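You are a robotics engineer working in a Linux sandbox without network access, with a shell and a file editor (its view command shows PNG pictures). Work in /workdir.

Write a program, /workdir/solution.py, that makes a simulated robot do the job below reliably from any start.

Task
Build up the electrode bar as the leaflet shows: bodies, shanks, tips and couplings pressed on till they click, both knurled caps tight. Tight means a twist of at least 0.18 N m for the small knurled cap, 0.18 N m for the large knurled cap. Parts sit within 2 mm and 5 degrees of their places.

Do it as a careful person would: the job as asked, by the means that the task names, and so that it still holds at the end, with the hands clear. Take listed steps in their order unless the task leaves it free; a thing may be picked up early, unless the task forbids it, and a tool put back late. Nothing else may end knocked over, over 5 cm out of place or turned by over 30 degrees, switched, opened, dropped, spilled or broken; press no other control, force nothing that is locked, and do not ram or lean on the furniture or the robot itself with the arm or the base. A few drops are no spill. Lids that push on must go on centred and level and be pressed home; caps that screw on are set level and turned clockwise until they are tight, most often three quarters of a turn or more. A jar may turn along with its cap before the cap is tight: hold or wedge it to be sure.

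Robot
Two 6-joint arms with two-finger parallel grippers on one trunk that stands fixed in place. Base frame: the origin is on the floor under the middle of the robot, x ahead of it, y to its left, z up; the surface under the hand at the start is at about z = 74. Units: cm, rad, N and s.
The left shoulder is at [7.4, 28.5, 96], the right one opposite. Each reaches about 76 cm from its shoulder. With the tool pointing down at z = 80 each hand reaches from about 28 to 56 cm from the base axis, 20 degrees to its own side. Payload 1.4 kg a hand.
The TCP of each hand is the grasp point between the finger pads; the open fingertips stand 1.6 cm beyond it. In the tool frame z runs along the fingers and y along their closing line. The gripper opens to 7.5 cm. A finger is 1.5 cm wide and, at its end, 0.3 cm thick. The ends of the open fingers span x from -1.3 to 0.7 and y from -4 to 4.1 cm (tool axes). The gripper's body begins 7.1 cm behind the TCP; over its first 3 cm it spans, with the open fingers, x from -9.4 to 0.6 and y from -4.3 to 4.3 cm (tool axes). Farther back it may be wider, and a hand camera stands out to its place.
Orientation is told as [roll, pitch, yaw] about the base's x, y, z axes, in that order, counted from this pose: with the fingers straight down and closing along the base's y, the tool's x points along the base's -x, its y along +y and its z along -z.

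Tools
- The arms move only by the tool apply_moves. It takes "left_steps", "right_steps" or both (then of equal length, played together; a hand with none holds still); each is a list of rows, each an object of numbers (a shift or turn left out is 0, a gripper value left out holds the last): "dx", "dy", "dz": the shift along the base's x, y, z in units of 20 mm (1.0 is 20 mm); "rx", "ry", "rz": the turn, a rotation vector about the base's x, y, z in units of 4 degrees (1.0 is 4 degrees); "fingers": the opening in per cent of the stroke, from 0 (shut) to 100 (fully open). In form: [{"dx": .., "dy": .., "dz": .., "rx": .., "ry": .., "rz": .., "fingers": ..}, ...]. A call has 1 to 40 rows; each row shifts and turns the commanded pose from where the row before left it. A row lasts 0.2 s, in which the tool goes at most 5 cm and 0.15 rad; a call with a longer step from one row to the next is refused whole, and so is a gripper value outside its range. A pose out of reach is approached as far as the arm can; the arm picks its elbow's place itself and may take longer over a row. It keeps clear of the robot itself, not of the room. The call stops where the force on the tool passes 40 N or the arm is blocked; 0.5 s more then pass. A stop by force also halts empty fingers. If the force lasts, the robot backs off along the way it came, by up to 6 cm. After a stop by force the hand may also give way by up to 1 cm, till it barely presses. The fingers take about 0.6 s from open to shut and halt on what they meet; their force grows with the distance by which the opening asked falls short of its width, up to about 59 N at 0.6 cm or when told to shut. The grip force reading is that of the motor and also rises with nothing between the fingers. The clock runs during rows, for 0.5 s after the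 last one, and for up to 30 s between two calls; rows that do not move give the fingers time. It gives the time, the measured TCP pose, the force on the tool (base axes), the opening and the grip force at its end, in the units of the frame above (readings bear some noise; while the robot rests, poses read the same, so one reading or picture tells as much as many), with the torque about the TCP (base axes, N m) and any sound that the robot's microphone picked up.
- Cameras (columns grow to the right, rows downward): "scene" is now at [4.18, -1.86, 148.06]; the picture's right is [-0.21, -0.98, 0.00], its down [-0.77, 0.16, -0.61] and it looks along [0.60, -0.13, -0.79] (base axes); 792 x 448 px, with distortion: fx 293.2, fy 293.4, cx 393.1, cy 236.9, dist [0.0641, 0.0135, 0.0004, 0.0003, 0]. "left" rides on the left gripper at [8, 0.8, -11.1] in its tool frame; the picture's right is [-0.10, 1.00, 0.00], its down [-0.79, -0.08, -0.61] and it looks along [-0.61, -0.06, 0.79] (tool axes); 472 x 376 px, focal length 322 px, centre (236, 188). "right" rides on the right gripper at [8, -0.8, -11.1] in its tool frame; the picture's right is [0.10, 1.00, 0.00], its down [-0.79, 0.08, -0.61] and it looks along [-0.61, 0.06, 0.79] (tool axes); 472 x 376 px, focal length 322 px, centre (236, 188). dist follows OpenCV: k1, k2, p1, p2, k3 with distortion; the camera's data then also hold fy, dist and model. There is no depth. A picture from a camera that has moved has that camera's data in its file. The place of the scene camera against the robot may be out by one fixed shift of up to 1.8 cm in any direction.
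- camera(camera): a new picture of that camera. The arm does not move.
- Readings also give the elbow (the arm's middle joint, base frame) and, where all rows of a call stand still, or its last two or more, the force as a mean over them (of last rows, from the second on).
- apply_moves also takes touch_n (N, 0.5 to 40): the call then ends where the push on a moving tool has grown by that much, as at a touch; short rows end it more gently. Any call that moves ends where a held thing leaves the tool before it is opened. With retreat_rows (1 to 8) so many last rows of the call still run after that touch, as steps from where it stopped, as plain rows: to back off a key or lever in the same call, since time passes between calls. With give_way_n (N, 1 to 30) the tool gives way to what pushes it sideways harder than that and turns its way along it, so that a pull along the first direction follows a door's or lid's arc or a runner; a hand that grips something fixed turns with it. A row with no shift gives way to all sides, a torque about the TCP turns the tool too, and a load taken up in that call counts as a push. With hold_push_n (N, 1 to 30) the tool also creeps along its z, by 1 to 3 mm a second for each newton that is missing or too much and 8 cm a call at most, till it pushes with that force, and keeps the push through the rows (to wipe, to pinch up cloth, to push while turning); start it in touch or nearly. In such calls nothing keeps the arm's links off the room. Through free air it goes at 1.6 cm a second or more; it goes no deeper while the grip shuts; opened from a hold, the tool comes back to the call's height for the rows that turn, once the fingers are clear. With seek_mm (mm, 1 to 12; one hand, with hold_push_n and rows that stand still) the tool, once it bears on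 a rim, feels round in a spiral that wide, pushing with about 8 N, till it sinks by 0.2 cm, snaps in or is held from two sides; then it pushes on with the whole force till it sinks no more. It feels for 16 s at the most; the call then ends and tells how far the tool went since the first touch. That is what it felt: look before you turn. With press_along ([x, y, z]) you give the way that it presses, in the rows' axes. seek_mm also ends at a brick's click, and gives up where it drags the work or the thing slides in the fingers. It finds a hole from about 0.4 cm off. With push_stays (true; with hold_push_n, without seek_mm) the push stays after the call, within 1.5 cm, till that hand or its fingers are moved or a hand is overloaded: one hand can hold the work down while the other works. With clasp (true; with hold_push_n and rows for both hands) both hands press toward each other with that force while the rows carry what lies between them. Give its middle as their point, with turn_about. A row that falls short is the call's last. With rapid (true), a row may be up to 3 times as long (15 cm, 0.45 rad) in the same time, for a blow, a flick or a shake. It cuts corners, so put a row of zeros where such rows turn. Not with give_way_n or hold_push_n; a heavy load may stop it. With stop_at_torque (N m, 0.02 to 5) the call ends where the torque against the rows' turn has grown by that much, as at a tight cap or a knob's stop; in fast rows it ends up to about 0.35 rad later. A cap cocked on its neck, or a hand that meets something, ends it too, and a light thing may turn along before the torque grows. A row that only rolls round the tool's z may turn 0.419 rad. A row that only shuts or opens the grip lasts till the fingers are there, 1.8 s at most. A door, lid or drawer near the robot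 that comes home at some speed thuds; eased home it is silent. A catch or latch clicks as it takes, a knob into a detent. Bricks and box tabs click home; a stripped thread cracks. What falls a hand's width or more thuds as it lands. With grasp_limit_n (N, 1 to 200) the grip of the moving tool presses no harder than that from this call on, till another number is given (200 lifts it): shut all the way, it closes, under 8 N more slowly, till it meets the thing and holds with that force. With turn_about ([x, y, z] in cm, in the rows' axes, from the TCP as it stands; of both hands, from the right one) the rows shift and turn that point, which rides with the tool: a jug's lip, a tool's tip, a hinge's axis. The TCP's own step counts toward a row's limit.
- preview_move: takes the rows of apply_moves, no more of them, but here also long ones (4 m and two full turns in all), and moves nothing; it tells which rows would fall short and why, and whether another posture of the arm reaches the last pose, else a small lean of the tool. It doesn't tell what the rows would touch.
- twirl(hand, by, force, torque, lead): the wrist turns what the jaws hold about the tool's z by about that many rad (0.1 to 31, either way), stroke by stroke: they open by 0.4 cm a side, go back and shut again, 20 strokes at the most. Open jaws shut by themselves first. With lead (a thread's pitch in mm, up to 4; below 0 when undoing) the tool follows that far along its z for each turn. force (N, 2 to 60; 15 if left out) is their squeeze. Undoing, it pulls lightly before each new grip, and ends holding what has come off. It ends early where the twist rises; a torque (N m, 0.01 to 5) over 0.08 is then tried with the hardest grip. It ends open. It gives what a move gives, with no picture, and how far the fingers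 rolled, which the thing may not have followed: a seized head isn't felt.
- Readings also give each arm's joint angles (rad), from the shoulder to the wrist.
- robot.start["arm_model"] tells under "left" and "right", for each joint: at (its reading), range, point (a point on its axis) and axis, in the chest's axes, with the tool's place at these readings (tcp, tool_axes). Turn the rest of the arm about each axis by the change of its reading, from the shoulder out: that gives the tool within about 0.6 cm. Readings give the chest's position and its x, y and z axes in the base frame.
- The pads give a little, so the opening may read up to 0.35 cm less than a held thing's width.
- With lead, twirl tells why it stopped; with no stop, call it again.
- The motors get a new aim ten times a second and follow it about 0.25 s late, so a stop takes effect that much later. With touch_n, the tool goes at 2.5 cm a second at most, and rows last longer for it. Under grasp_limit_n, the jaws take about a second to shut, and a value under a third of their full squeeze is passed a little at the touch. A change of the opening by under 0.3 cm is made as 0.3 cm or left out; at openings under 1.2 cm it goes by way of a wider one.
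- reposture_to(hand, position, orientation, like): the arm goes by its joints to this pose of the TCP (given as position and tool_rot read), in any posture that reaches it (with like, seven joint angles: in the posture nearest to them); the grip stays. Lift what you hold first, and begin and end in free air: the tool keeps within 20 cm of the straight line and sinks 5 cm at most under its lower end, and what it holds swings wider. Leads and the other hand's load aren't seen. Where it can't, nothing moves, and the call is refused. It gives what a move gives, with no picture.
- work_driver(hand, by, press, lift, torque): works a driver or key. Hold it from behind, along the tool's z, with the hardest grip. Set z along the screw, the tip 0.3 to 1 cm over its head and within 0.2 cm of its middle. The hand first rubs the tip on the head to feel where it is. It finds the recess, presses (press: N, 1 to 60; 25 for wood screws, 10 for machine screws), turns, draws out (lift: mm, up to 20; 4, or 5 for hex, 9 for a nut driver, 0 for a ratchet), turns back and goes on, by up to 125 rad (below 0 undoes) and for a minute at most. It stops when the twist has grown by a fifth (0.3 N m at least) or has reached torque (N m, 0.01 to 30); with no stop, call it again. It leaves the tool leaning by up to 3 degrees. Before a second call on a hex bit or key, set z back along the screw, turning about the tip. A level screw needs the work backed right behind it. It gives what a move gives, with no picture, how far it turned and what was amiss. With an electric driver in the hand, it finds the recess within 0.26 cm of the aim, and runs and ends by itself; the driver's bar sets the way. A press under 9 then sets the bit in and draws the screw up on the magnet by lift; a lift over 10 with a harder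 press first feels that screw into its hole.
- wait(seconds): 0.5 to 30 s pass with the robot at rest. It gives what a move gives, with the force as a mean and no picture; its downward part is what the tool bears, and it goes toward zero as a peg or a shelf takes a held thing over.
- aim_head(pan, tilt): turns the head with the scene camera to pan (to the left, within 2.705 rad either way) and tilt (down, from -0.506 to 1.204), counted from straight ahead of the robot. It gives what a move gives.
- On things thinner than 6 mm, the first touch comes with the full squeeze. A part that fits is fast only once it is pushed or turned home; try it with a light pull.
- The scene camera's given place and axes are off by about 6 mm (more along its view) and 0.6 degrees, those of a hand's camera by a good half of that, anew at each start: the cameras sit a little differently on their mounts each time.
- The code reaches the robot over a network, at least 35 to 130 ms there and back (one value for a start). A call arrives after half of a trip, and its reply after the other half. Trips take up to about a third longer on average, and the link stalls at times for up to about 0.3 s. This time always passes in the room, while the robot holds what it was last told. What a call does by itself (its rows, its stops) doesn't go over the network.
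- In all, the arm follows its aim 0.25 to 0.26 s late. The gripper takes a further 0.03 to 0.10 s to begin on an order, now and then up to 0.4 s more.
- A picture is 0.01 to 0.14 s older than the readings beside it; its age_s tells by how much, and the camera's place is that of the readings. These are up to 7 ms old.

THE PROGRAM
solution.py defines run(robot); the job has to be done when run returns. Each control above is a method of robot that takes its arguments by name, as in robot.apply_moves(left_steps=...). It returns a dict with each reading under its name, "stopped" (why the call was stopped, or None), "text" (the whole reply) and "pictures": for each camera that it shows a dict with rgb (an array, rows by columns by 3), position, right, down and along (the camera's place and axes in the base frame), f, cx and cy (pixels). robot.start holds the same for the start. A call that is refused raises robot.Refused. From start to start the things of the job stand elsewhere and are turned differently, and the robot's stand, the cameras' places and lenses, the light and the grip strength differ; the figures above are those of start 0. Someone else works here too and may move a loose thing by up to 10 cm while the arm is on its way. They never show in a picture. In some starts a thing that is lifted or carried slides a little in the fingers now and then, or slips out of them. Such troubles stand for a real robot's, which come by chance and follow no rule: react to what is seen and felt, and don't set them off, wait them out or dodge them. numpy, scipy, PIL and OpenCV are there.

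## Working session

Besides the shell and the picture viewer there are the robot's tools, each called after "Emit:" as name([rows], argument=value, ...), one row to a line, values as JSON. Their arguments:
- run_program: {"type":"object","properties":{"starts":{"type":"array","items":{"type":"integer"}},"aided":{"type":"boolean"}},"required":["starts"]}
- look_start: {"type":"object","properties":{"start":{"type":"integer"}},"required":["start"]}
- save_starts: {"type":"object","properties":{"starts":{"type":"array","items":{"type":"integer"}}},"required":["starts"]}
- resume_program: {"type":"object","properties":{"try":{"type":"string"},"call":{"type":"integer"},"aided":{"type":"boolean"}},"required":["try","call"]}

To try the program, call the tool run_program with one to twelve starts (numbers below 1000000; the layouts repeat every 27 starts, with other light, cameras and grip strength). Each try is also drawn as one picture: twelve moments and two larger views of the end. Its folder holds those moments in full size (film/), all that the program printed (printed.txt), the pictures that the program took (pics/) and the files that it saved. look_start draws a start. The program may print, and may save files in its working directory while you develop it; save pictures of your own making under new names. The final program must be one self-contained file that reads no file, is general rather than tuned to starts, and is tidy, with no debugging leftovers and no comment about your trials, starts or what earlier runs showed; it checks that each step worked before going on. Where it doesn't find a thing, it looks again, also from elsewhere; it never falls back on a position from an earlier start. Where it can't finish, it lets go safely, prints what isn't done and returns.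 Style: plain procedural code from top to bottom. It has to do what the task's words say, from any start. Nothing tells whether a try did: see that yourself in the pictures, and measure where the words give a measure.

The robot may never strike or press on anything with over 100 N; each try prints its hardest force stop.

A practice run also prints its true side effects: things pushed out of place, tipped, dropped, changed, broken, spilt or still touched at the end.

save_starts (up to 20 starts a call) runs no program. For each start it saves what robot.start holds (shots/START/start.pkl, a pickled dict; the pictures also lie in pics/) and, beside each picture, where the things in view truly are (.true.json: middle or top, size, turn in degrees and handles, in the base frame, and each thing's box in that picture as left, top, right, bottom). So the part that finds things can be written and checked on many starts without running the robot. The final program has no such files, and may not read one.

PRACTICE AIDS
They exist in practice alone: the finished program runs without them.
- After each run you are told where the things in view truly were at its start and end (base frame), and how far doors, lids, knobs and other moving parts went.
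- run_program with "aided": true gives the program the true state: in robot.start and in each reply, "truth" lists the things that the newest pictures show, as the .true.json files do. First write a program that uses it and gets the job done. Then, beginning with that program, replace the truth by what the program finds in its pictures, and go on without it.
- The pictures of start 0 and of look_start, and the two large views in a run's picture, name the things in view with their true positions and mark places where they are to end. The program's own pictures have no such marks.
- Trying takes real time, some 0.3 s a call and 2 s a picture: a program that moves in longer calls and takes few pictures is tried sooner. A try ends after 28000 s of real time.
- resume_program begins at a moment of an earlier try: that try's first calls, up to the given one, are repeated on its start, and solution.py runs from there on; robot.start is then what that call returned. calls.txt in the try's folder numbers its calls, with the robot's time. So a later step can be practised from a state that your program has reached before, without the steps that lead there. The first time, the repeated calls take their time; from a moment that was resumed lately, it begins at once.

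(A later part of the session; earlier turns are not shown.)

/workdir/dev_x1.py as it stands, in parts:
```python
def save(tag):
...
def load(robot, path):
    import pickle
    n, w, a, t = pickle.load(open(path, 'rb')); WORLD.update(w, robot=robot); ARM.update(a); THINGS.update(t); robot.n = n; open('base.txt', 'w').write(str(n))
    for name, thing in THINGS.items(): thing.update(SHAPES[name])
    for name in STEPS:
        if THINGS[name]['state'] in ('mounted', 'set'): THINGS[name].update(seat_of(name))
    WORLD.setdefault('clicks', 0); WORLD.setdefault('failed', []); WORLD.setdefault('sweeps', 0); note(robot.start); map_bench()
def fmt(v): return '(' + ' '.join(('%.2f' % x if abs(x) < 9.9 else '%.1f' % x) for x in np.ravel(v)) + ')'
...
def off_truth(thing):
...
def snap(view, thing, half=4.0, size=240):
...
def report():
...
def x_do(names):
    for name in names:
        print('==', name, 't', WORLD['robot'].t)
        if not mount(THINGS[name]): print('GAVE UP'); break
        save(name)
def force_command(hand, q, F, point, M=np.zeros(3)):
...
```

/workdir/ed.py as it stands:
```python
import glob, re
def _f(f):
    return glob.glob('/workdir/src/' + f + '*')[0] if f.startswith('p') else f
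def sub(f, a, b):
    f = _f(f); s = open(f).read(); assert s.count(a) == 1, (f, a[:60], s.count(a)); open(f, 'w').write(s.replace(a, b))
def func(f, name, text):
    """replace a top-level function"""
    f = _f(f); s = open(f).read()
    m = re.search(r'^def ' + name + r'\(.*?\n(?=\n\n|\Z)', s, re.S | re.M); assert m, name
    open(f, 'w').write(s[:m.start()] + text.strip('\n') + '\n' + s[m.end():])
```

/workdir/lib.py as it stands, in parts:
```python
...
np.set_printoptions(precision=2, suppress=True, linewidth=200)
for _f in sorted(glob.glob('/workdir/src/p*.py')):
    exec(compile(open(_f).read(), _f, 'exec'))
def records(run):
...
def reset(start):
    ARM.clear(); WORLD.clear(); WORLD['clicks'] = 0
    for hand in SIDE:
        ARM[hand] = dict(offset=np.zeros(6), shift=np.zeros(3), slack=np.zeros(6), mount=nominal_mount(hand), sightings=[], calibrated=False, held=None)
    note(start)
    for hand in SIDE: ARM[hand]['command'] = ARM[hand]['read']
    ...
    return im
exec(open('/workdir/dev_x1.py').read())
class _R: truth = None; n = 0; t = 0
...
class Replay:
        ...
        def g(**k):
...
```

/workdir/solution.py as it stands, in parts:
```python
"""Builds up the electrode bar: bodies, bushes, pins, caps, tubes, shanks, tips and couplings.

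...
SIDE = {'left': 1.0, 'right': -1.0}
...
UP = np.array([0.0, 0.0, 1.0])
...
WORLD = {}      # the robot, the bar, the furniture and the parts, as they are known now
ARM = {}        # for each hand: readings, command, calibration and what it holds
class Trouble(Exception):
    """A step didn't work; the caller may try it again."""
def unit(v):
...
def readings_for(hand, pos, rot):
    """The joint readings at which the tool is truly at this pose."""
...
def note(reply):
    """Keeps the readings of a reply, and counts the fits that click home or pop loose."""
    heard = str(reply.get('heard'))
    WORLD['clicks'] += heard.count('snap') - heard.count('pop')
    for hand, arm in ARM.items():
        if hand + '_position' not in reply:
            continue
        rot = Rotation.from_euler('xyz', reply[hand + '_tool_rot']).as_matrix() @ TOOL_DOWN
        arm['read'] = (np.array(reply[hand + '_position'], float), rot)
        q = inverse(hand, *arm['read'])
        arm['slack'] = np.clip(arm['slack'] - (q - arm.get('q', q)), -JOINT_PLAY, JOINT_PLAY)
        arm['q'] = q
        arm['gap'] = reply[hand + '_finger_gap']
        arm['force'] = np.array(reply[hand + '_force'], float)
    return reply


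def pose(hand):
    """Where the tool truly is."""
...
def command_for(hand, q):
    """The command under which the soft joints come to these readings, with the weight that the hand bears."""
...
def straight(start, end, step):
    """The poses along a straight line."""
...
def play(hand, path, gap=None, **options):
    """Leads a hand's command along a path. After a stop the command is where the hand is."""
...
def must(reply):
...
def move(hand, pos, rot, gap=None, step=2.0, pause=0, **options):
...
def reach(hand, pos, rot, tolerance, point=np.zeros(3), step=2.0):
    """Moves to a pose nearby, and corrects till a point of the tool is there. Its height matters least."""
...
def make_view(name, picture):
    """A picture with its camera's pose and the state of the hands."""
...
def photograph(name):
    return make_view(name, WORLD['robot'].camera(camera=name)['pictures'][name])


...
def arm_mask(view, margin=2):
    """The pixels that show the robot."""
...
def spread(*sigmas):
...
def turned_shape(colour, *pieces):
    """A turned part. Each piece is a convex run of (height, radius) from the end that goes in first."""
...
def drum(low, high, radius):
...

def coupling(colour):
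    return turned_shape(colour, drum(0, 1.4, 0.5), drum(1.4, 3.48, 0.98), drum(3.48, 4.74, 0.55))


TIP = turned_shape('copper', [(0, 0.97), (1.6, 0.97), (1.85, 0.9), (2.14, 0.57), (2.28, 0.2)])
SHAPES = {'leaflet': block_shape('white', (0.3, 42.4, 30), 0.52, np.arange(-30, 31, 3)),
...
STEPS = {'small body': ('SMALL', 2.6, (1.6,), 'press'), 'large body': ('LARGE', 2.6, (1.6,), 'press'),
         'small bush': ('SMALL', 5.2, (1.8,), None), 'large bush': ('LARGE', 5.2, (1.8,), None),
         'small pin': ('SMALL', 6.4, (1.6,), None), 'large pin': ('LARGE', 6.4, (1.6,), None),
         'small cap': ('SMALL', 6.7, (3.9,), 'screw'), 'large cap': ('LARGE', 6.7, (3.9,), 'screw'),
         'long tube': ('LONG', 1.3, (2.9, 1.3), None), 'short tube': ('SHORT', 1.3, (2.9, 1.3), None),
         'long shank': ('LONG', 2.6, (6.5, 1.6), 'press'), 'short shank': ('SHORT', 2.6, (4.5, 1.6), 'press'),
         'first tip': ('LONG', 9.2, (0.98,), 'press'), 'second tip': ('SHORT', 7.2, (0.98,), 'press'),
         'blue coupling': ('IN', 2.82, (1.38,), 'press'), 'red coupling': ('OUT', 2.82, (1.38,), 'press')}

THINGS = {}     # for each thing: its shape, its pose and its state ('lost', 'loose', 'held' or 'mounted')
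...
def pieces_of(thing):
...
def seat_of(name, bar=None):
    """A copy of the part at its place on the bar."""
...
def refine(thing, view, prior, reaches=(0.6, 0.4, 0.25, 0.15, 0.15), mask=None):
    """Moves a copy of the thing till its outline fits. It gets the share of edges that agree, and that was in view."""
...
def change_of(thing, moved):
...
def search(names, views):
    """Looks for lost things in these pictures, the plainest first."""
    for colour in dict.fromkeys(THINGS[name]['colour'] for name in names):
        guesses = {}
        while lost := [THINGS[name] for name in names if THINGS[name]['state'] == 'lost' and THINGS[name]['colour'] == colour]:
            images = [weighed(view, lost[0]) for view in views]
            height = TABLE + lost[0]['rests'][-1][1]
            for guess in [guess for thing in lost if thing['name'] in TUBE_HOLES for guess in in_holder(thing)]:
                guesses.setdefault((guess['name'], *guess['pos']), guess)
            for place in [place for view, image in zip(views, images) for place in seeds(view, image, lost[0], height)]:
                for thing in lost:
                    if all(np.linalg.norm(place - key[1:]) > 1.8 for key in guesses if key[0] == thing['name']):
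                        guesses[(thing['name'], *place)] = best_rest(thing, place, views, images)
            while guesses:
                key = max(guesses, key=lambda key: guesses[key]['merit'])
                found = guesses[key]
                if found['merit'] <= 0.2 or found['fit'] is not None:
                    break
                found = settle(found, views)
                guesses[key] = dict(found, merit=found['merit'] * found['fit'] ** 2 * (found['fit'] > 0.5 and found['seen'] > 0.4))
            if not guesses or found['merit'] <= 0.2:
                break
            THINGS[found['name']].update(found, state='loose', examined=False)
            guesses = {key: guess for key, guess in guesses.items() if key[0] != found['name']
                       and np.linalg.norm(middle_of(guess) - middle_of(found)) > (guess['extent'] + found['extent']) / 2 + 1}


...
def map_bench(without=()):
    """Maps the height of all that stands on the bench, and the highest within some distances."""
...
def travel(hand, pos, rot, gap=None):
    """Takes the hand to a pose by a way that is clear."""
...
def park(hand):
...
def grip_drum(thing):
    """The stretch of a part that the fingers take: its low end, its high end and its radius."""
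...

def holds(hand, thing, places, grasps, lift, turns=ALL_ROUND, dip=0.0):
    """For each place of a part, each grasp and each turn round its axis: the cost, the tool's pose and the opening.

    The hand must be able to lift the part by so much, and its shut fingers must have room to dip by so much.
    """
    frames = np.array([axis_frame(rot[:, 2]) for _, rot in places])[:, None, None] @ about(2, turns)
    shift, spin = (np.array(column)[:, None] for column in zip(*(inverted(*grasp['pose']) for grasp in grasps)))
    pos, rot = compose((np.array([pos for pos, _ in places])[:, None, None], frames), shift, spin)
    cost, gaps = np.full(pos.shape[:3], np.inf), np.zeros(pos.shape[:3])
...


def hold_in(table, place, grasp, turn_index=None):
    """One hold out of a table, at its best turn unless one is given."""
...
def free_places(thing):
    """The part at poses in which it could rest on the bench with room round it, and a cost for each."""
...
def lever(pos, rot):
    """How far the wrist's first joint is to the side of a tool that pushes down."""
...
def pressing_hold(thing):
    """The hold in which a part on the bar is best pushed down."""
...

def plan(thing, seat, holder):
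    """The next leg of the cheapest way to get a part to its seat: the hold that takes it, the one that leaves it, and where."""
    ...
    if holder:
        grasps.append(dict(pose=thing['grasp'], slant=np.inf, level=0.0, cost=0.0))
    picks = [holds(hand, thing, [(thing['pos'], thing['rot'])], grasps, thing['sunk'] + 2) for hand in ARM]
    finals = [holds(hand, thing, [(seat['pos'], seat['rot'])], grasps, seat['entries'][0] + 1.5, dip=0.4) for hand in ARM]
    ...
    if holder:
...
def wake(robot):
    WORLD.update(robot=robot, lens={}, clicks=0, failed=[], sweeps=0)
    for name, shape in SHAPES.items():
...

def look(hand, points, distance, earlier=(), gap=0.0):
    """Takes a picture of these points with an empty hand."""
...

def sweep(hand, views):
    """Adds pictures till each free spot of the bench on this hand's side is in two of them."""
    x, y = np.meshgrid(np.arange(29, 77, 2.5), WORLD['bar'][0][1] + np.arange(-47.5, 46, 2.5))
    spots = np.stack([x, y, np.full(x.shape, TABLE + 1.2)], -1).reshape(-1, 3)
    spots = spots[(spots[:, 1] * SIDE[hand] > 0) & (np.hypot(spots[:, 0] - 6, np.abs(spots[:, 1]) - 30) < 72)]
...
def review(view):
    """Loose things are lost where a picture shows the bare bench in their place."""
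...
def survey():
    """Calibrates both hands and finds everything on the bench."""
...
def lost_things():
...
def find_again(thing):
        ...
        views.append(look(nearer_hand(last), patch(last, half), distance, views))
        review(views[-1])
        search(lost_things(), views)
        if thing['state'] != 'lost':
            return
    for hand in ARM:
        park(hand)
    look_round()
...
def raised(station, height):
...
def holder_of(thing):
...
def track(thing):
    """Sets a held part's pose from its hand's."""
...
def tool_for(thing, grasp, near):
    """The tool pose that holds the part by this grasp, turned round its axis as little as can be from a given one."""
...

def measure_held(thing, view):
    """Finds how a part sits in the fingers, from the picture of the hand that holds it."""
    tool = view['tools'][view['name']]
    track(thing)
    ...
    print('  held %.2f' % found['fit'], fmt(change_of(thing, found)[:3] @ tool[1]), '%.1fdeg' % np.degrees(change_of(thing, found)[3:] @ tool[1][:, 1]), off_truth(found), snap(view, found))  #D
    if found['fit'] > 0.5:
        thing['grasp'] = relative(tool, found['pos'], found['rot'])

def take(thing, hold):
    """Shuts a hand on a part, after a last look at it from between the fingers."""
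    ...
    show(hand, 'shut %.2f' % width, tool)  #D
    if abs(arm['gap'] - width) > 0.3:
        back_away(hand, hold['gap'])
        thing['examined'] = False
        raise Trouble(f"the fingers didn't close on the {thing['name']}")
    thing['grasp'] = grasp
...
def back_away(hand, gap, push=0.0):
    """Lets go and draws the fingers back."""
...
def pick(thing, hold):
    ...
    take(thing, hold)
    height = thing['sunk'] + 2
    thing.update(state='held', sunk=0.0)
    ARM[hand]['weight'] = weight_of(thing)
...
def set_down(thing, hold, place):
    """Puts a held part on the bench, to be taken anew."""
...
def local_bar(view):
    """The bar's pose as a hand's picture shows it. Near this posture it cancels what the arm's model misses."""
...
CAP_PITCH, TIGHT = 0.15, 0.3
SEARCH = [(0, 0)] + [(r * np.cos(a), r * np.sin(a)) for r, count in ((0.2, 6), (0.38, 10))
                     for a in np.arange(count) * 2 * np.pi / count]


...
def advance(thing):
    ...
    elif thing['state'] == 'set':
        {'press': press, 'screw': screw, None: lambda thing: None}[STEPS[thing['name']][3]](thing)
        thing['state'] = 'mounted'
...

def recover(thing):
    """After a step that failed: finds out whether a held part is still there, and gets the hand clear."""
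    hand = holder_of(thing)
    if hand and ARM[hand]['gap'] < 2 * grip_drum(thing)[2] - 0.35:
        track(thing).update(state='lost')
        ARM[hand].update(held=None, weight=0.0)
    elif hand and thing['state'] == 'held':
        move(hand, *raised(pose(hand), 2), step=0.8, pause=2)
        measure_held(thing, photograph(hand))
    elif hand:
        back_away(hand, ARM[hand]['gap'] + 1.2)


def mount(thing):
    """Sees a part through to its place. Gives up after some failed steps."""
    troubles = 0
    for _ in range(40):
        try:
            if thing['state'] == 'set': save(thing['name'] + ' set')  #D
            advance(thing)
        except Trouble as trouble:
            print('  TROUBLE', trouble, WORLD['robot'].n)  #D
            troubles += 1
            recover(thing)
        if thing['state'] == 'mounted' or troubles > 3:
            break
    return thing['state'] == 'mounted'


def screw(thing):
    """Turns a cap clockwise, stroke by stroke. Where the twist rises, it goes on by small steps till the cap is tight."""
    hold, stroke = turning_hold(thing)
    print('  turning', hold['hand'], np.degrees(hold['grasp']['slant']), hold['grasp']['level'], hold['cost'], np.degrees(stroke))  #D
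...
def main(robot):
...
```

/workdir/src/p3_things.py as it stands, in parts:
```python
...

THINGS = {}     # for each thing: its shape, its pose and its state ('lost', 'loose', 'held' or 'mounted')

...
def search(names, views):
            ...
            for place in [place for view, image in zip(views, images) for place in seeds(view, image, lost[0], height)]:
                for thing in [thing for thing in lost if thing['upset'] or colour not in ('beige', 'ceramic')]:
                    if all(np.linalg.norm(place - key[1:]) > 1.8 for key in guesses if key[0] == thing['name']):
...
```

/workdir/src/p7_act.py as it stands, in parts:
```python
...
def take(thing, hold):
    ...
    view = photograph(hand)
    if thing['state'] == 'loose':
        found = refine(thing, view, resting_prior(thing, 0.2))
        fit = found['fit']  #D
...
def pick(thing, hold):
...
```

```bash
cd /workdir && cat > tmp/e6.py <<'E'
import sys; sys.path.insert(0, '/workdir')
from ed import *
func('p3', 'coupling', '''
def coupling(colour):
    sleeve = [(1.35, 0.9), (1.43, 0.98), (3.4, 0.98), (3.55, 0.83)]
    return turned_shape(colour, drum(0, 1.35, 0.5), sleeve, drum(3.55, 3.98, 0.51), [(3.98, 0.5), (4.03, 0.55), (4.64, 0.55), (4.74, 0.45)])
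''')
sub('p3', "('IN', 2.82, (1.38,), 'press'), 'red coupling': ('OUT', 2.82, (1.38,), 'press')", "('IN', 2.85, (1.35,), 'press'), 'red coupling': ('OUT', 2.85, (1.35,), 'press')")
sub('p3', "for thing in [thing for thing in lost if thing['upset'] or colour not in ('beige', 'ceramic')]:", "for thing in lost:")
sub('p1', "    WORLD['clicks'] += heard.count('snap') - heard.count('pop')\n", "    WORLD['clicks'] += heard.count('snap') - heard.count('pop')\n    WORLD['popped'] |= 'pop' in heard\n")
sub('p6', "clicks=0, failed=[]", "clicks=0, popped=False, failed=[]")
sub('p2', "    return make_view(name, WORLD['robot'].camera(camera=name)['pictures'][name])", "    return make_view(name, note(WORLD['robot'].camera(camera=name))['pictures'][name])")
sub('p6', """        review(views[-1])
        search(lost_things(), views)
        if thing['state'] != 'lost':
            return
    for hand in ARM:""", """        review(views[-1])
        thing['upset'] |= len(views) == 3
        search(lost_things(), views)
        if thing['state'] != 'lost':
            return
    for hand in ARM:""")
sub('p6', """        sweep(hand, views)
        search(lost_things(), views)
""", """        sweep(hand, views)
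        thing['upset'] |= WORLD['sweeps'] > 1
        search(lost_things(), views)
""")
sub('p7', '''def measure_held(thing, view):
    """Finds how a part sits in the fingers, from the picture of the hand that holds it."""
''', '''def slipped_out(thing):
    return ARM[holder_of(thing)]['gap'] < 2 * grip_drum(thing)[2] - 0.35


def measure_held(thing, view, least=0.0):
    """Finds how a part sits in the fingers, from the picture of the hand that holds it. A change under the least is none."""
    if slipped_out(thing):
        raise Trouble(f"the {thing['name']} has slipped out")
''')
sub('p7', """    if found['fit'] > 0.5:
        thing['grasp']""", """    if found['fit'] > 0.5 and np.linalg.norm(found['pos'] - thing['pos']) >= least:
        thing['grasp']""")
sub('p7', """        back_away(hand, hold['gap'])
        thing['examined'] = False
        raise Trouble(f"the fingers didn't close""", """        back_away(hand, hold['gap'])
        thing.update(examined=False, upset=True, state='loose' if thing['state'] == 'loose' or arm['gap'] > 0.3 else 'lost')
        raise Trouble(f"the fingers didn't close""") if False else None
sub('p7', """    if abs(arm['gap'] - width) > 0.3:
        back_away(hand, hold['gap'])
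        thing['examined'] = False
""", """    if abs(arm['gap'] - width) > 0.3:
        thing.update(examined=False, upset=True, state='lost' if arm['gap'] < 0.3 else thing['state'])
        back_away(hand, hold['gap'])
""")
sub('p7', """SEARCH = [(0, 0)] + [(r * np.cos(a), r * np.sin(a)) for r, count in ((0.2, 6), (0.38, 10))
                     for a in np.arange(count) * 2 * np.pi / count]
""", """SEARCH = sorted(((0.17 * (i + j / 2), 0.15 * j) for i, j in product(range(-5, 6), repeat=2)), key=lambda at: np.hypot(at[0] / 1.4, at[1]))[:25]
""")
func('p7', 'insert', '''
def bear_down(hand, station, force):
    """Pushes straight down with about this force, at a pose in which the held part is stopped."""
    arm = ARM[hand]
    weight, arm['weight'] = arm['weight'], -force
    command = command_for(hand, readings_for(hand, *station))
    arm['weight'] = weight
    return play(hand, straight(arm['command'], command, 0.7) + [command] * 4)


def peck(thing, hold, seat, entry):
    """Lowers a held part from just over a rim. Gives how high over its seat it stops. A tip needs a push to start."""
    hand = hold['hand']
    tool = tool_for(seat, thing['grasp'], hold['tool'])
    reach(hand, *raised(tool, entry + 0.55), 0.08, thing['grasp'][0], 0.8)
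    before = track(thing)['pos'] - seat['pos']  #D
    must(move(hand, *raised(tool, max(entry - 1.0, -0.3)), step=0.25, pause=1))
    if 'tip' in thing['name']:
        must(bear_down(hand, pose(hand), 6))
        must(bear_down(hand, pose(hand), 11))
    print('  peck', entry, fmt((seat['pos'] - seat_of(thing['name'])['pos'])[:2]), 'from', fmt(before), 'to', fmt(track(thing)['pos'] - seat['pos']), 'F', fmt(ARM[hand]['force']))  #D
    return track(thing)['pos'][2] - seat['pos'][2]


def draw_up(thing, seat, entry):
    """Lifts a held part straight off a rim, and looks whether it has shifted in the fingers."""
    hand = holder_of(thing)
    ARM[hand]['trim'] = np.zeros(6)
    must(move(hand, *raised(pose(hand), max(entry + 0.6 - (track(thing)['pos'] - seat['pos'])[2], 0.4)), step=0.8, pause=1))
    measure_held(thing, photograph(hand), 0.13)


def insert(thing, hold):
    """Lowers a held part into or onto its place. Where it meets a rim, it is tried a little to each side."""
    hand = hold['hand']
    _, _, entries, fastening = STEPS[thing['name']]
    travel(hand, *raised(hold['tool'], entries[0] + 1.3))
    reach(hand, *raised(hold['tool'], entries[0] + 1.3), 0.3)
    view = photograph(hand)
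    seat = seat_of(thing['name'], local_bar(view))
    print('  seat', fmt(seat['pos'] - seat_of(thing['name'])['pos']), fmt(np.degrees(seat['rot'][:2, 2])))  #D
    measure_held(thing, view)
    ahead = unit(np.cross(hold['tool'][1][:, 1], UP))
    aside = np.cross(UP, ahead)
    for entry in entries:
        limit = entry - 0.45
        if 'tip' in thing['name']:
            limit = peck(thing, hold, dict(seat, pos=seat['pos'] + 0.6 * aside), entry) - 0.28
            draw_up(thing, seat, entry)
        for x, y in SEARCH:
            aim = dict(seat, pos=seat['pos'] + x * ahead + y * aside)
            if peck(thing, hold, aim, entry) < limit or clicks_owed() < 0:
                break
            draw_up(thing, seat, entry)
        else:
            draw_up(thing, seat, entries[0] + 0.7)
            raise Trouble(f"the {thing['name']} doesn't go in")
        seat = aim
    if 'tip' not in thing['name']:
        must(move(hand, *raised(tool_for(seat, thing['grasp'], hold['tool']), -0.5), step=0.4, pause=1))
    print('  in', fmt(track(thing)['pos'] - seat['pos']), 'F', fmt(ARM[hand]['force']))  #D
    thing.update(seat_of(thing['name']), state='set')
    if fastening != 'press' or lever(*pose(hand)) > 8:
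        back_away(hand, hold['gap'])
        photograph(hand)  #D
        print('  left', off_truth(thing))  #D


def check(thing):
    """Looks whether a part that sits loose is right down in its place. If it stands higher, it is to be taken again."""
    hand, views = WORLD['aim'][0], []
    lifts = np.arange(0, thing['entries'][0] + 0.3, 0.6)
    scores = np.zeros(len(lifts))
    for _ in range(3):
        points = np.vstack(pieces_of(thing))[::7]
        views.append(look(hand, points + 0.5 * UP, 17, views) if views else photograph(hand))
        seat = seat_of(thing['name'], local_bar(views[-1]))
        guesses = [dict(seat, pos=seat['pos'] + lift * UP, sunk=max(seat['sunk'] - lift, 0.0)) for lift in lifts]
        found = [refine(guess, views[-1], spread(.08, .08, .08, .02, .02, .1), (0.25, 0.15, 0.15), arm_mask(views[-1])) for guess in guesses]
        scores += [guess['fit'] * (guess['seen'] > 0.3) for guess in found]
        print('  check', fmt([g['fit'] for g in found]), '%.2f' % found[0]['seen'], fmt(change_of(seat, found[0])[:3]), off_truth(thing), snap(views[-1], found[0]))  #D
        if scores[0] > 0.55 * len(views) and scores[0] > scores[1:].max() + 0.08:
            return
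    best = int(scores.argmax())
    if scores[best] < 1.2:
        thing.update(state='lost', upset=True)
    elif best:
        thing.update(found[best], state='loose', examined=True)
    if thing['state'] != 'set':
        raise Trouble(f"the {thing['name']} isn't down in its place")
''')
func('p7', 'press', '''
def clicks_owed():
    return sum(THINGS[name]['state'] == 'mounted' and step[3] == 'press' for name, step in STEPS.items()) - WORLD['clicks']


def push_home(thing):
    """Pushes a part straight down, harder and harder, till no click is missing."""
    if not holder_of(thing):
        take(thing, pressing_hold(thing))
    hand = holder_of(thing)
    station = pose(hand)
    r0 = ARM[hand]['read'][0]; print('  lever %.1f reach %.1f' % (lever(*station), np.linalg.norm(station[0][:2] - [6, 30 * SIDE[hand]])))  #D
    for force in (10, 15, 19, 23, 27, 30, 33, 36):
        if clicks_owed() < 0:
            break
        reply = bear_down(hand, station, force)
        print('  press', force, fmt(ARM[hand]['force']), fmt(reply[hand + '_moment']), 'moved', fmt(ARM[hand]['read'][0] - r0))  #D
        if reply['stopped'] or np.linalg.norm(ARM[hand]['force']) > 35:
            break
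    ARM[hand]['q'] = readings_for(hand, *station)
    back_away(hand, 2 * grip_drum(thing)[2] + 1.2, 2.0)
    photograph(hand)  #D
    print('  left', off_truth(thing))  #D


def press(thing):
    """Presses a part on till it clicks, and others again if one has popped loose. At a second failure it is taken off."""
    if holder_of(thing) or clicks_owed() >= 0:
        push_home(thing)
    tops = {step[0]: THINGS[name] for name, step in STEPS.items() if THINGS[name]['state'] == 'mounted' and step[3]}
    tops.pop(STEPS[thing['name']][0], None)
    for top in sorted(tops.values(), key=lambda top: np.linalg.norm(top['pos'] - thing['pos'])):
        if WORLD['popped'] and clicks_owed() >= 0 and thing.get('pressed'):
            push_home(top)
    if clicks_owed() >= 0:
        thing['pressed'] = thing.get('pressed', 0) + 1
        if thing['pressed'] % 2 == 0:
            thing.update(state='loose', examined=True)
        raise Trouble(f"the {thing['name']} didn't click")
    WORLD['popped'] = False
''')
sub('p7', "{'press': press, 'screw': screw, None: lambda thing: None}", "{'press': press, 'screw': screw, None: check}")
sub('p7', "    height = thing['sunk'] + 2\n", "    height = lift_of(thing)\n")
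sub('p5', "grasps, thing['sunk'] + 2) for hand in ARM]", "grasps, lift_of(thing)) for hand in ARM]")
sub('p5', '''def plan(thing''', '''def lift_of(thing):
    """How far a part must be lifted to come free."""
    seat = seat_of(thing['name'])
    return 2 + (seat['entries'][0] if np.linalg.norm((thing['pos'] - seat['pos'])[:2]) < 1 else thing['sunk'])


def plan(thing''')
func('p7', 'recover', '''
def recover(thing):
    """After a step that failed: finds out whether a held part is still there, and gets the hand clear."""
    hand = holder_of(thing)
    if hand and slipped_out(thing):
        track(thing).update(state='lost', upset=True)
        ARM[hand].update(held=None, weight=0.0)
    elif hand and thing['state'] == 'held':
        move(hand, *raised(pose(hand), 1.5), step=0.8, pause=2)
        measure_held(thing, photograph(hand))
    for hand, arm in ARM.items():
        if arm['held'] and THINGS[arm['held']]['state'] != 'held':
            back_away(hand, arm['gap'] + 1.2)
''')
func('p7', 'mount', '''
def mount(thing):
    """Sees a part through to its place. What goes wrong is tried again in another way, but not for ever."""
    step, troubles = advance, []
    for _ in range(70):
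        try:
            if thing['state'] == 'set': save(thing['name'] + ' set')  #D
            step(thing)
            step = advance
        except Trouble as trouble:
            print('  TROUBLE', trouble, WORLD['robot'].n)  #D
            WORLD['failed'].append(WORLD['aim'])
            step, troubles = recover, troubles + [trouble]
        if thing['state'] == 'mounted':
            return
        if len(troubles) > 8:
            raise troubles[-1]
    raise Trouble(f"the {thing['name']} doesn't get to its place")
''')
open(glob.glob('src/p7*')[0], 'a').write('''

# ---------------------------------------------------------------------------------------------- the job

def clear_away(hand):
    """Puts what a hand still holds on the bench, and takes the hand out of the way."""
    thing = THINGS.get(ARM[hand]['held'])
    map_bench()
    if thing and thing['state'] == 'held' and not slipped_out(thing):
        places, costs, turns = free_places(thing)
        table = holds(hand, thing, [(place['pos'], place['rot']) for place in places], [present_grasp(thing)], 2, turns)
        costs = costs + table['cost'][:, 0].min(1)
        if np.isfinite(costs.min()):
            set_down(thing, hold_in(table, costs.argmin(), 0), places[costs.argmin()])
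    if ARM[hand]['held']:
        back_away(hand, ARM[hand]['gap'] + 1.2)
    park(hand)


def run(robot):
    wake(robot)
    try:
        survey()
        report(); save('survey')  #D
        for name in STEPS:
            print('==', name, 't', robot.t)  #D
            mount(THINGS[name])
            save(name)  #D
    except (Trouble, robot.Refused) as trouble:
        print('Stopped:', trouble)
    for hand in ARM if 'heights' in WORLD else ():
        try:
            clear_away(hand)
        except (Trouble, robot.Refused) as trouble:
            print(f"The {hand} hand isn't parked:", trouble)
    undone = [name for name in STEPS if THINGS[name]['state'] != 'mounted']
    print('Not done: ' + ', '.join(undone) if undone else 'The electrode bar is built.')
    final()  #D
''')
sub('p5', "grasps.append(dict(pose=thing['grasp'], slant=np.inf, level=0.0, cost=0.0))", "grasps.append(present_grasp(thing))")
sub('p5', '''def holds(hand''', '''def present_grasp(thing):
    return dict(pose=thing['grasp'], slant=np.inf, level=0.0, cost=0.0)


def holds(hand''')
sub('dev_x1.py', "WORLD.setdefault('clicks', 0);", "WORLD.setdefault('clicks', 0); WORLD.setdefault('popped', False);")
sub('dev_x1.py', "        if not mount(THINGS[name]): print('GAVE UP'); break\n", "        mount(THINGS[name])\n")
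sub('lib.py', "ARM.clear(); WORLD.clear(); WORLD['clicks'] = 0", "ARM.clear(); WORLD.clear(); WORLD['clicks'] = 0; WORLD['popped'] = False")
open('dev_x1.py', 'a').write('''def final():
    if 'bar' not in WORLD: return
    view = photograph('scene'); save('end')
    print('== end t', WORLD['robot'].t, 'clicks', WORLD['clicks'])
    for name in STEPS: print('  end', name, off_truth(seat_of(name)))
''')
E
python3 tmp/e6.py; cat > build.sh <<'E'
#!/bin/bash
# build.sh [devfiles]: with devfiles, the dev harness is appended; without, the lines marked #D are left out
cd /workdir
if [ -n "$1" ]; then cat src/p*.py | sed 's/^def run(robot)/def main(robot)/' > solution.py; cat "$@" harness.py >> solution.py; else cat src/p*.py | grep -v '  #D$' > solution.py; fi
python3 -c "import ast;ast.parse(open('solution.py').read())" && wc -l solution.py; python3 -m pyflakes solution.py 2>/dev/null | head
E
./build.sh dev_x1.py; python3 - <<'E'
from lib import *
R=records('027_start0'); print([ (n,list(r)) for n,k,r in R if n=='camera'][2])
E
```

```text
2068 solution.py
('camera', ['stopped', 'text', 'taken', 'truth', 'pictures'])
```

```bash
cd /workdir && cat > tmp/e7.py <<'E'
import sys; sys.path.insert(0, '/workdir')
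from ed import *
sub('p7', "thing.update(found[best], state='loose', examined=True)", "thing.update(found[best], state='stuck')")
sub('p7', "            thing.update(state='loose', examined=True)\n        raise Trouble(f\"the {thing['name']} didn't click\")", "            thing['state'] = 'stuck'\n        raise Trouble(f\"the {thing['name']} didn't click\")")
sub('p7', """        if thing['state'] == 'loose':
            pick(thing, leg['pick'])""", """        if thing['state'] != 'held':
            pick(thing, leg['pick'])""")
sub('p3', "('lost', 'loose', 'held' or 'mounted')", "(lost, loose, held, set, stuck or mounted)")
E
python3 tmp/e7.py; ./build.sh dev_x1.py
```

```text
2068 solution.py
```

Emit:
run_program(starts=[0,2,4,6,7,11,12,14], aided=true)

```text
start 0: the program ran to its end; ended at 110 s after 67 calls; force stops 0; side effects: none; picture: runs/028_start0/film.png
truly, at the start (base frame, cm): long water tube middle [37.7, 14.8, 78.5], turned -85.0 degrees; short water tube middle [43.7, 15.3, 77.5], turned -85.0 degrees; small insulating bush middle [61.5, -5.6, 75.4], turned 77.0 degrees; small ceramic pin middle [39.1, -44.7, 76.1], turned -174.0 degrees; large insulating bush middle [32.2, -34.3, 75.4], turned 87.0 degrees; large ceramic pin middle [55.6, -10.3, 76.1], turned -76.0 degrees; long copper shank middle [52.4, -0.3, 75.9], turned -21.0 degrees; domed welding tip middle [61.6, -12.0, 75.1], turned -58.0 degrees; short copper shank middle [33.1, -7.4, 75.1], turned -151.0 degrees; domed welding tip middle [34.0, 2.7, 75.1], turned 167.0 degrees; small electrode body middle [48.9, -31.8, 75.3], turned -104.0 degrees; small knurled cap middle [58.8, -25.6, 75.4], turned 68.0 degrees; large electrode body middle [34.1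, -19.4, 75.7], turned 45.0 degrees; large knurled cap middle [36.6, -29.0, 75.4], turned -97.0 degrees; blue water coupling middle [40.9, 28.0, 75.0], turned -164.0 degrees; red water coupling middle [57.6, -17.3, 75.0], turned 178.0 degrees
truly, at the end (base frame, cm): long water tube middle [37.7, 14.8, 78.5], turned -85.0 degrees; short water tube middle [43.7, 15.3, 77.5], turned -85.0 degrees; small insulating bush middle [61.5, -5.6, 75.4], turned 77.0 degrees; small ceramic pin middle [39.1, -44.7, 76.1], turned -174.0 degrees; large insulating bush middle [32.2, -34.3, 75.4], turned 87.0 degrees; large ceramic pin middle [55.6, -10.3, 76.1], turned -76.0 degrees; long copper shank middle [52.4, -0.3, 75.9], turned -21.0 degrees; domed welding tip middle [61.6, -12.0, 75.1], turned -58.0 degrees; short copper shank middle [33.1, -7.4, 75.1], turned -151.0 degrees; domed welding tip middle [34.0, 2.7, 75.1], turned 167.0 degrees; small electrode body middle [48.9, -31.8, 75.3], turned -104.0 degrees; small knurled cap middle [58.8, -25.6, 75.4], turned 68.0 degrees; large electrode body middle [34.1, -19.4, 75.7], turned 45.0 degrees; large knurled cap middle [36.6, -29.0, 75.4], turned -97.0 degrees; blue water coupling middle [40.9, 28.0, 75.0], turned -164.0 degrees; red water coupling middle [57.6, -17.3, 75.0], turned 178.0 degrees

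start 2: the program ran to its end; ended at 1035 s after 680 calls; force stops 0; side effects: none; picture: runs/028_start2/film.png
truly, at the start (base frame, cm): long water tube middle [48.1, 16.2, 78.5], turned -92.0 degrees; short water tube middle [54.1, 16.0, 77.5], turned -92.0 degrees; small insulating bush middle [56.8, 3.5, 75.4], turned -40.0 degrees; small ceramic pin middle [39.1, -18.4, 76.1], turned -145.0 degrees; large insulating bush middle [37.7, -4.8, 75.4], turned 48.0 degrees; long copper shank middle [56.7, -4.0, 75.1], turned 29.0 degrees; domed welding tip middle [53.8, 23.3, 75.1], turned -149.0 degrees; short copper shank middle [61.7, -17.3, 75.1], turned 27.0 degrees; domed welding tip middle [39.3, 7.6, 75.1], turned -15.0 degrees; small knurled cap middle [49.6, -53.6, 75.4], turned -73.0 degrees; large electrode body middle [31.0, -25.2, 75.7], turned 18.0 degrees; large knurled cap middle [56.7, -19.5, 75.4], turned -57.0 degrees; blue water coupling middle [38.4, 19.5, 75.0], turned 23.0 degrees; red water coupling middle [50.7, 7.0, 75.0], turned 89.0 degrees; white stem holder middle [54.0, -39.0, 75.3], turned -90.0 degrees; black shank holder middle [54.0, 13.2, 75.4], turned -92.0 degrees
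truly, at the end (base frame, cm): long water tube middle [48.0, -1.8, 79.2], turned 27.0 degrees; short water tube middle [48.0, -20.2, 78.2], turned -92.0 degrees; large ceramic pin middle [48.0, -14.2, 82.5], turned -118.0 degrees; long copper shank middle [56.7, -4.0, 75.1], turned 29.0 degrees; domed welding tip middle [53.8, 23.3, 75.1], turned -149.0 degrees; short copper shank middle [61.7, -17.3, 75.1], turned 27.0 degrees; domed welding tip middle [39.3, 7.6, 75.1], turned -15.0 degrees; small electrode body middle [48.0, -7.8, 78.8], turned -169.0 degrees; small knurled cap middle [48.0, -7.8, 81.7], turned 152.0 degrees; large electrode body middle [48.0, -14.2, 78.8], turned -175.0 degrees; large knurled cap middle [48.0, -14.2, 81.7], turned -88.0 degrees; blue water coupling middle [38.4, 19.5, 75.0], turned 23.0 degrees; red water coupling middle [50.7, 7.0, 75.0], turned 89.0 degrees; white stem holder middle [54.0, -39.0, 75.3], turned -90.0 degrees

start 4: the program ran to its end; ended at 437 s after 293 calls; force stops 0; side effects: none; picture: runs/028_start4/film.png
truly, at the start (base frame, cm): long water tube middle [43.0, 27.6, 78.5], turned -89.0 degrees; small insulating bush middle [38.9, -34.6, 75.4], turned -122.0 degrees; small ceramic pin middle [69.5, -22.9, 76.1], turned 94.0 degrees; large insulating bush middle [63.0, -16.5, 75.4], turned -33.0 degrees; large ceramic pin middle [38.0, -27.2, 76.1], turned -10.0 degrees; long copper shank middle [36.6, 24.7, 75.1], turned 28.0 degrees; domed welding tip middle [32.7, 25.6, 75.1], turned 13.0 degrees; short copper shank middle [55.3, 9.8, 75.1], turned -98.0 degrees; domed welding tip middle [36.9, -3.0, 75.1], turned 135.0 degrees; small electrode body middle [45.9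, -40.5, 75.3], turned -56.0 degrees; small knurled cap middle [58.7, 4.9, 75.4], turned 150.0 degrees; large electrode body middle [64.6, -34.5, 75.7], turned -54.0 degrees; large knurled cap middle [38.3, -14.6, 75.4], turned -143.0 degrees; blue water coupling middle [32.3, 10.3, 75.0], turned -125.0 degrees; red water coupling middle [52.4, 8.3, 75.8], turned -35.0 degrees; black shank holder middle [49.0, 24.9, 75.4], turned -89.0 degrees
truly, at the end (base frame, cm): long water tube middle [43.0, 27.6, 78.5], turned -89.0 degrees; short water tube middle [49.0, 27.7, 77.5], turned -89.0 degrees; small insulating bush middle [48.0, 2.2, 80.6], turned 78.0 degrees; small ceramic pin middle [72.8, -24.5, 74.6], turned 54.0 degrees; large insulating bush middle [48.0, -4.2, 80.6], turned -52.0 degrees; large ceramic pin middle [38.0, -27.2, 76.1], turned -10.0 degrees; long copper shank middle [36.6, 24.7, 75.1], turned 28.0 degrees; domed welding tip middle [32.7, 25.6, 75.1], turned 13.0 degrees; short copper shank middle [55.3, 9.8, 75.1], turned -98.0 degrees; domed welding tip middle [36.9, -3.0, 75.1], turned 135.0 degrees; small electrode body middle [48.0, 2.2, 78.8], turned -159.0 degrees; small knurled cap middle [58.7, 4.9, 75.4], turned 150.0 degrees; large electrode body middle [48.0, -4.2, 78.8], turned 166.0 degrees; large knurled cap middle [38.3, -14.6, 75.4], turned -143.0 degrees; blue water coupling middle [32.3, 10.3, 75.0], turned -125.0 degrees; red water coupling middle [52.4, 8.3, 75.8], turned -35.0 degrees

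start 6: the program ran to its end; ended at 1304 s after 920 calls; force stops 1, the hardest at 41 N; side effects: none; picture: runs/028_start6/film.png
truly, at the start (base frame, cm): long water tube middle [43.1, 19.1, 78.5], turned -93.0 degrees; small insulating bush middle [37.0, -30.9, 75.4], turned -128.0 degrees; small ceramic pin middle [52.1, -16.3, 76.9], turned -106.0 degrees; large insulating bush middle [35.1, -1.1, 75.4], turned -165.0 degrees; large ceramic pin middle [42.8, -38.4, 76.1], turned 180.0 degrees; long copper shank middle [37.7, -7.7, 75.1], turned 171.0 degrees; domed welding tip middle [58.3, 6.1, 75.1], turned -120.0 degrees; short copper shank middle [49.1, 27.9, 75.1], turned 104.0 degrees; domed welding tip middle [30.2, -0.5, 75.1], turned -133.0 degrees; small electrode body middle [62.0, -49.4, 75.3], turned 142.0 degrees; small knurled cap middle [43.3, -29.5, 75.4], turned -80.0 degrees; large electrode body middle [36.5, -22.6, 75.7], turned -112.0 degrees; large knurled cap middle [38.0, -36.0, 75.4], turned 36.0 degrees; blue water coupling middle [35.4, 21.7, 75.0], turned 178.0 degrees; red water coupling middle [56.9, -6.6, 75.0], turned -135.0 degrees; black shank holder middle [48.9, 15.9, 75.4], turned -93.0 degrees
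truly, at the end (base frame, cm): long water tube middle [43.1, 19.1, 78.5], turned -93.0 degrees; short water tube middle [49.1, 18.7, 77.5], turned -93.0 degrees; large insulating bush middle [47.9, -14.2, 80.6], turned -117.0 degrees; large ceramic pin middle [48.0, -14.2, 82.5], turned 57.0 degrees; long copper shank middle [37.7, -7.7, 75.1], turned 171.0 degrees; domed welding tip middle [58.3, 6.1, 75.1], turned -120.0 degrees; short copper shank middle [49.1, 27.9, 75.1], turned 104.0 degrees; domed welding tip middle [30.2, -0.5, 75.1], turned -133.0 degrees; small electrode body middle [48.0, -7.8, 78.8], turned -154.0 degrees; small knurled cap middle [48.0, -7.8, 81.7], turned 89.0 degrees; large electrode body middle [48.0, -14.2, 78.8], turned -177.0 degrees; large knurled cap middle [30.8, -21.2, 75.7], turned 51.0 degrees; blue water coupling middle [35.4, 21.7, 75.0], turned 178.0 degrees; red water coupling middle [56.9, -6.6, 75.0], turned -135.0 degrees; white stem holder middle [54.0, -39.0, 75.3], turned -90.0 degrees

start 7: the program ran to its end; ended at 675 s after 524 calls; force stops 0; side effects: none; picture: runs/028_start7/film.png
truly, at the start (base frame, cm): small insulating bush middle [58.4, -17.8, 75.4], turned 75.0 degrees; small ceramic pin middle [54.3, -30.4, 77.1], turned 95.0 degrees; large insulating bush middle [47.2, -26.6, 75.4], turned 92.0 degrees; large ceramic pin middle [64.8, 7.5, 76.1], turned -39.0 degrees; long copper shank middle [42.9, 41.1, 75.1], turned 103.0 degrees; domed welding tip middle [46.9, 30.4, 75.1], turned 24.0 degrees; short copper shank middle [74.2, 35.9, 75.1], turned -1.0 degrees; domed welding tip middle [37.7, 9.2, 75.1], turned -7.0 degrees; small electrode body middle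 [53.5, -22.4, 75.3], turned 1.0 degrees; small knurled cap middle [39.8, 14.3, 75.4], turned 36.0 degrees; large electrode body middle [59.0, 6.6, 75.7], turned -77.0 degrees; large knurled cap middle [39.6, 1.4, 75.4], turned -134.0 degrees; blue water coupling middle [39.2, 25.6, 75.0], turned -140.0 degrees; red water coupling middle [45.8, 17.4, 75.0], turned -118.0 degrees; white stem holder middle [60.2, -28.1, 75.3], turned -72.0 degrees; black shank holder middle [61.2, 36.0, 75.4], turned -102.0 degrees
truly, at the end (base frame, cm): long water tube middle [55.9, 40.0, 78.5], turned -102.0 degrees; short water tube middle [61.8, 38.7, 77.5], turned -102.0 degrees; small insulating bush middle [53.0, 7.2, 80.6], turned 151.0 degrees; small ceramic pin middle [53.0, 7.2, 82.5], turned -6.0 degrees; large insulating bush middle [53.0, 0.8, 80.6], turned -6.0 degrees; large ceramic pin middle [64.8, 7.5, 76.1], turned -39.0 degrees; long copper shank middle [42.9, 41.1, 75.1], turned 103.0 degrees; domed welding tip middle [46.9, 30.4, 75.1], turned 24.0 degrees; short copper shank middle [74.2, 35.9, 75.1], turned -1.0 degrees; domed welding tip middle [37.7, 9.2, 75.1], turned -7.0 degrees; small electrode body middle [53.0, 7.2, 78.8], turned 157.0 degrees; small knurled cap middle [39.8, 14.3, 75.4], turned 36.0 degrees; large electrode body middle [53.0, 0.8, 78.8], turned -84.0 degrees; large knurled cap middle [39.6, 1.4, 75.4], turned -134.0 degrees; blue water coupling middle [39.2, 25.6, 75.0], turned -140.0 degrees; red water coupling middle [45.8, 17.4, 75.0], turned -118.0 degrees

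start 11: the program ran to its end; ended at 1947 s after 1345 calls; force stops 0; side effects: none; picture: runs/028_start11/film.png
truly, at the start (base frame, cm): long water tube middle [44.5, 17.8, 78.5], turned -87.0 degrees; short water tube middle [50.5, 18.1, 77.5], turned -87.0 degrees; small insulating bush middle [35.3, 17.4, 75.4], turned -140.0 degrees; small ceramic pin middle [61.2, -13.3, 76.1], turned 168.0 degrees; large insulating bush middle [39.2, 4.6, 75.4], turned 94.0 degrees; large ceramic pin middle [32.9, -40.0, 76.1], turned 89.0 degrees; long copper shank middle [35.0, -2.1, 75.1], turned 104.0 degrees; domed welding tip middle [55.9, -3.6, 75.1], turned 167.0 degrees; short copper shank middle [58.1, 3.2, 75.1], turned -127.0 degrees; domed welding tip middle [33.9, 13.0, 75.1], turned -68.0 degrees; small electrode body middle [36.3, -26.1, 75.3], turned -101.0 degrees; small knurled cap middle [52.7, -52.5, 75.4], turned 65.0 degrees; large electrode body middle [55.8, -11.3, 75.7], turned 100.0 degrees; large knurled cap middle [40.0, -39.0, 75.4], turned -162.0 degrees; blue water coupling middle [45.6, 26.1, 75.0], turned -101.0 degrees; red water coupling middle [40.1, -11.3, 75.0], turned -33.0 degrees
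truly, at the end (base frame, cm): large ceramic pin middle [48.0, -14.2, 82.5], turned -153.0 degrees; long copper shank middle [48.0, -1.8, 80.4], turned -146.0 degrees; domed welding tip middle [48.0, -1.8, 84.4], turned 127.0 degrees; short copper shank middle [48.0, -20.2, 79.4], turned -46.0 degrees; domed welding tip middle [48.0, -20.2, 82.4], turned -107.0 degrees; small electrode body middle [48.0, -7.8, 78.8], turned -179.0 degrees; small knurled cap middle [48.0, -7.8, 81.7], turned -87.0 degrees; large electrode body middle [48.0, -14.2, 78.8], turned -130.0 degrees; large knurled cap middle [48.0, -14.2, 81.7], turned -159.0 degrees; blue water coupling middle [54.0, 1.0, 75.1], turned 95.0 degrees; red water coupling middle [40.1, -11.3, 75.0], turned -33.0 degrees; white stem holder middle [54.0, -39.0, 75.3], turned -90.0 degrees

start 12: the program ran to its end; ended at 635 s after 460 calls; force stops 0; side effects: none; picture: runs/028_start12/film.png
truly, at the start (base frame, cm): long water tube middle [47.9, 25.6, 78.5], turned -128.0 degrees; short water tube middle [52.7, 21.9, 77.5], turned -128.0 degrees; small insulating bush middle [33.6, -5.3, 75.4], turned 1.0 degrees; small ceramic pin middle [61.6, -17.0, 76.1], turned 63.0 degrees; large insulating bush middle [57.2, 6.5, 75.4], turned -163.0 degrees; large ceramic pin middle [56.7, -16.8, 76.1], turned 77.0 degrees; long copper shank middle [34.3, 24.2, 75.1], turned -95.0 degrees; domed welding tip middle [49.2, 35.9, 75.1], turned -170.0 degrees; short copper shank middle [65.5, 26.0, 75.1], turned -87.0 degrees; domed welding tip middle [35.9, 4.1, 75.1], turned -96.0 degrees; small electrode body middle [39.0, -24.0, 75.3], turned 12.0 degrees; small knurled cap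 middle [33.5, -17.8, 75.4], turned -146.0 degrees; large electrode body middle [31.8, -26.4, 75.7], turned 42.0 degrees; large knurled cap middle [57.3, -7.4, 75.4], turned -114.0 degrees; blue water coupling middle [41.9, -0.8, 75.1], turned -140.0 degrees; red water coupling middle [37.7, -9.4, 75.0], turned -21.0 degrees
truly, at the end (base frame, cm): long water tube middle [47.9, 25.6, 78.5], turned -128.0 degrees; short water tube middle [52.7, 21.9, 77.5], turned -128.0 degrees; small ceramic pin middle [48.0, -2.8, 82.5], turned 73.0 degrees; large insulating bush middle [48.0, -9.2, 80.6], turned -165.0 degrees; large ceramic pin middle [48.0, -9.2, 82.5], turned -73.0 degrees; long copper shank middle [34.3, 24.2, 75.1], turned -95.0 degrees; domed welding tip middle [49.2, 35.9, 75.1], turned -170.0 degrees; short copper shank middle [65.5, 26.0, 75.1], turned -87.0 degrees; domed welding tip middle [35.9, 4.1, 75.1], turned -96.0 degrees; small electrode body middle [48.0, -2.8, 78.8], turned -131.0 degrees; small knurled cap middle [33.5, -17.8, 75.4], turned -146.0 degrees; large electrode body middle [48.0, -9.2, 78.8], turned -166.0 degrees; large knurled cap middle [57.3, -7.4, 75.4], turned -114.0 degrees; blue water coupling middle [41.9, -0.8, 75.1], turned -140.0 degrees; red water coupling middle [37.7, -9.4, 75.0], turned -21.0 degrees; white stem holder middle [54.0, -34.0, 75.3], turned -90.0 degrees

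start 14: the program ran to its end; ended at 236 s after 154 calls; force stops 0; side effects: none; picture: runs/028_start14/film.png
truly, at the start (base frame, cm): long water tube middle [50.0, 19.8, 78.5], turned -90.0 degrees; short water tube middle [56.0, 19.8, 77.5], turned -90.0 degrees; small insulating bush middle [50.3, -31.6, 75.4], turned 37.0 degrees; small ceramic pin middle [49.8, -17.7, 76.9], turned -77.0 degrees; large insulating bush middle [54.4, 8.9, 75.4], turned -119.0 degrees; large ceramic pin middle [42.2, -32.3, 76.1], turned 36.0 degrees; long copper shank middle [64.2, 28.2, 75.1], turned -48.0 degrees; domed welding tip middle [41.9, -3.0, 75.1], turned -156.0 degrees; short copper shank middle [44.8, 12.7, 75.1], turned 88.0 degrees; domed welding tip middle [40.0, 12.9, 75.1], turned -74.0 degrees; small electrode body middle [48.8, -39.8, 75.3], turned 164.0 degrees; small knurled cap middle [37.5, -39.3, 75.4], turned 32.0 degrees; large electrode body middle [65.2, -12.5, 75.7], turned -159.0 degrees; large knurled cap middle [41.6, -15.6, 75.4], turned -171.0 degrees; blue water coupling middle [47.1, -7.3, 75.1], turned -127.0 degrees; red water coupling middle [61.4, 5.2, 75.0], turned 63.0 degrees
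truly, at the end (base frame, cm): long water tube middle [50.0, 19.8, 78.5], turned -90.0 degrees; short water tube middle [56.0, 19.8, 77.5], turned -90.0 degrees; small insulating bush middle [50.3, -31.6, 75.4], turned 37.0 degrees; small ceramic pin middle [49.8, -17.7, 76.9], turned -77.0 degrees; large insulating bush middle [54.4, 8.9, 75.4], turned -119.0 degrees; large ceramic pin middle [42.2, -32.3, 76.1], turned 36.0 degrees; long copper shank middle [64.2, 28.2, 75.1], turned -48.0 degrees; domed welding tip middle [41.9, -3.0, 75.1], turned -156.0 degrees; short copper shank middle [44.8, 12.7, 75.1], turned 88.0 degrees; domed welding tip middle [40.0, 12.9, 75.1], turned -74.0 degrees; small electrode body middle [53.0, -7.8, 78.8], turned 143.0 degrees; small knurled cap middle [37.5, -39.3, 75.4], turned 32.0 degrees; large electrode body middle [65.2, -12.5, 75.7], turned -159.0 degrees; large knurled cap middle [41.6, -15.6, 75.4], turned -171.0 degrees; blue water coupling middle [47.1, -7.3, 75.1], turned -127.0 degrees; red water coupling middle [61.4, 5.2, 75.0], turned 63.0 degrees
```

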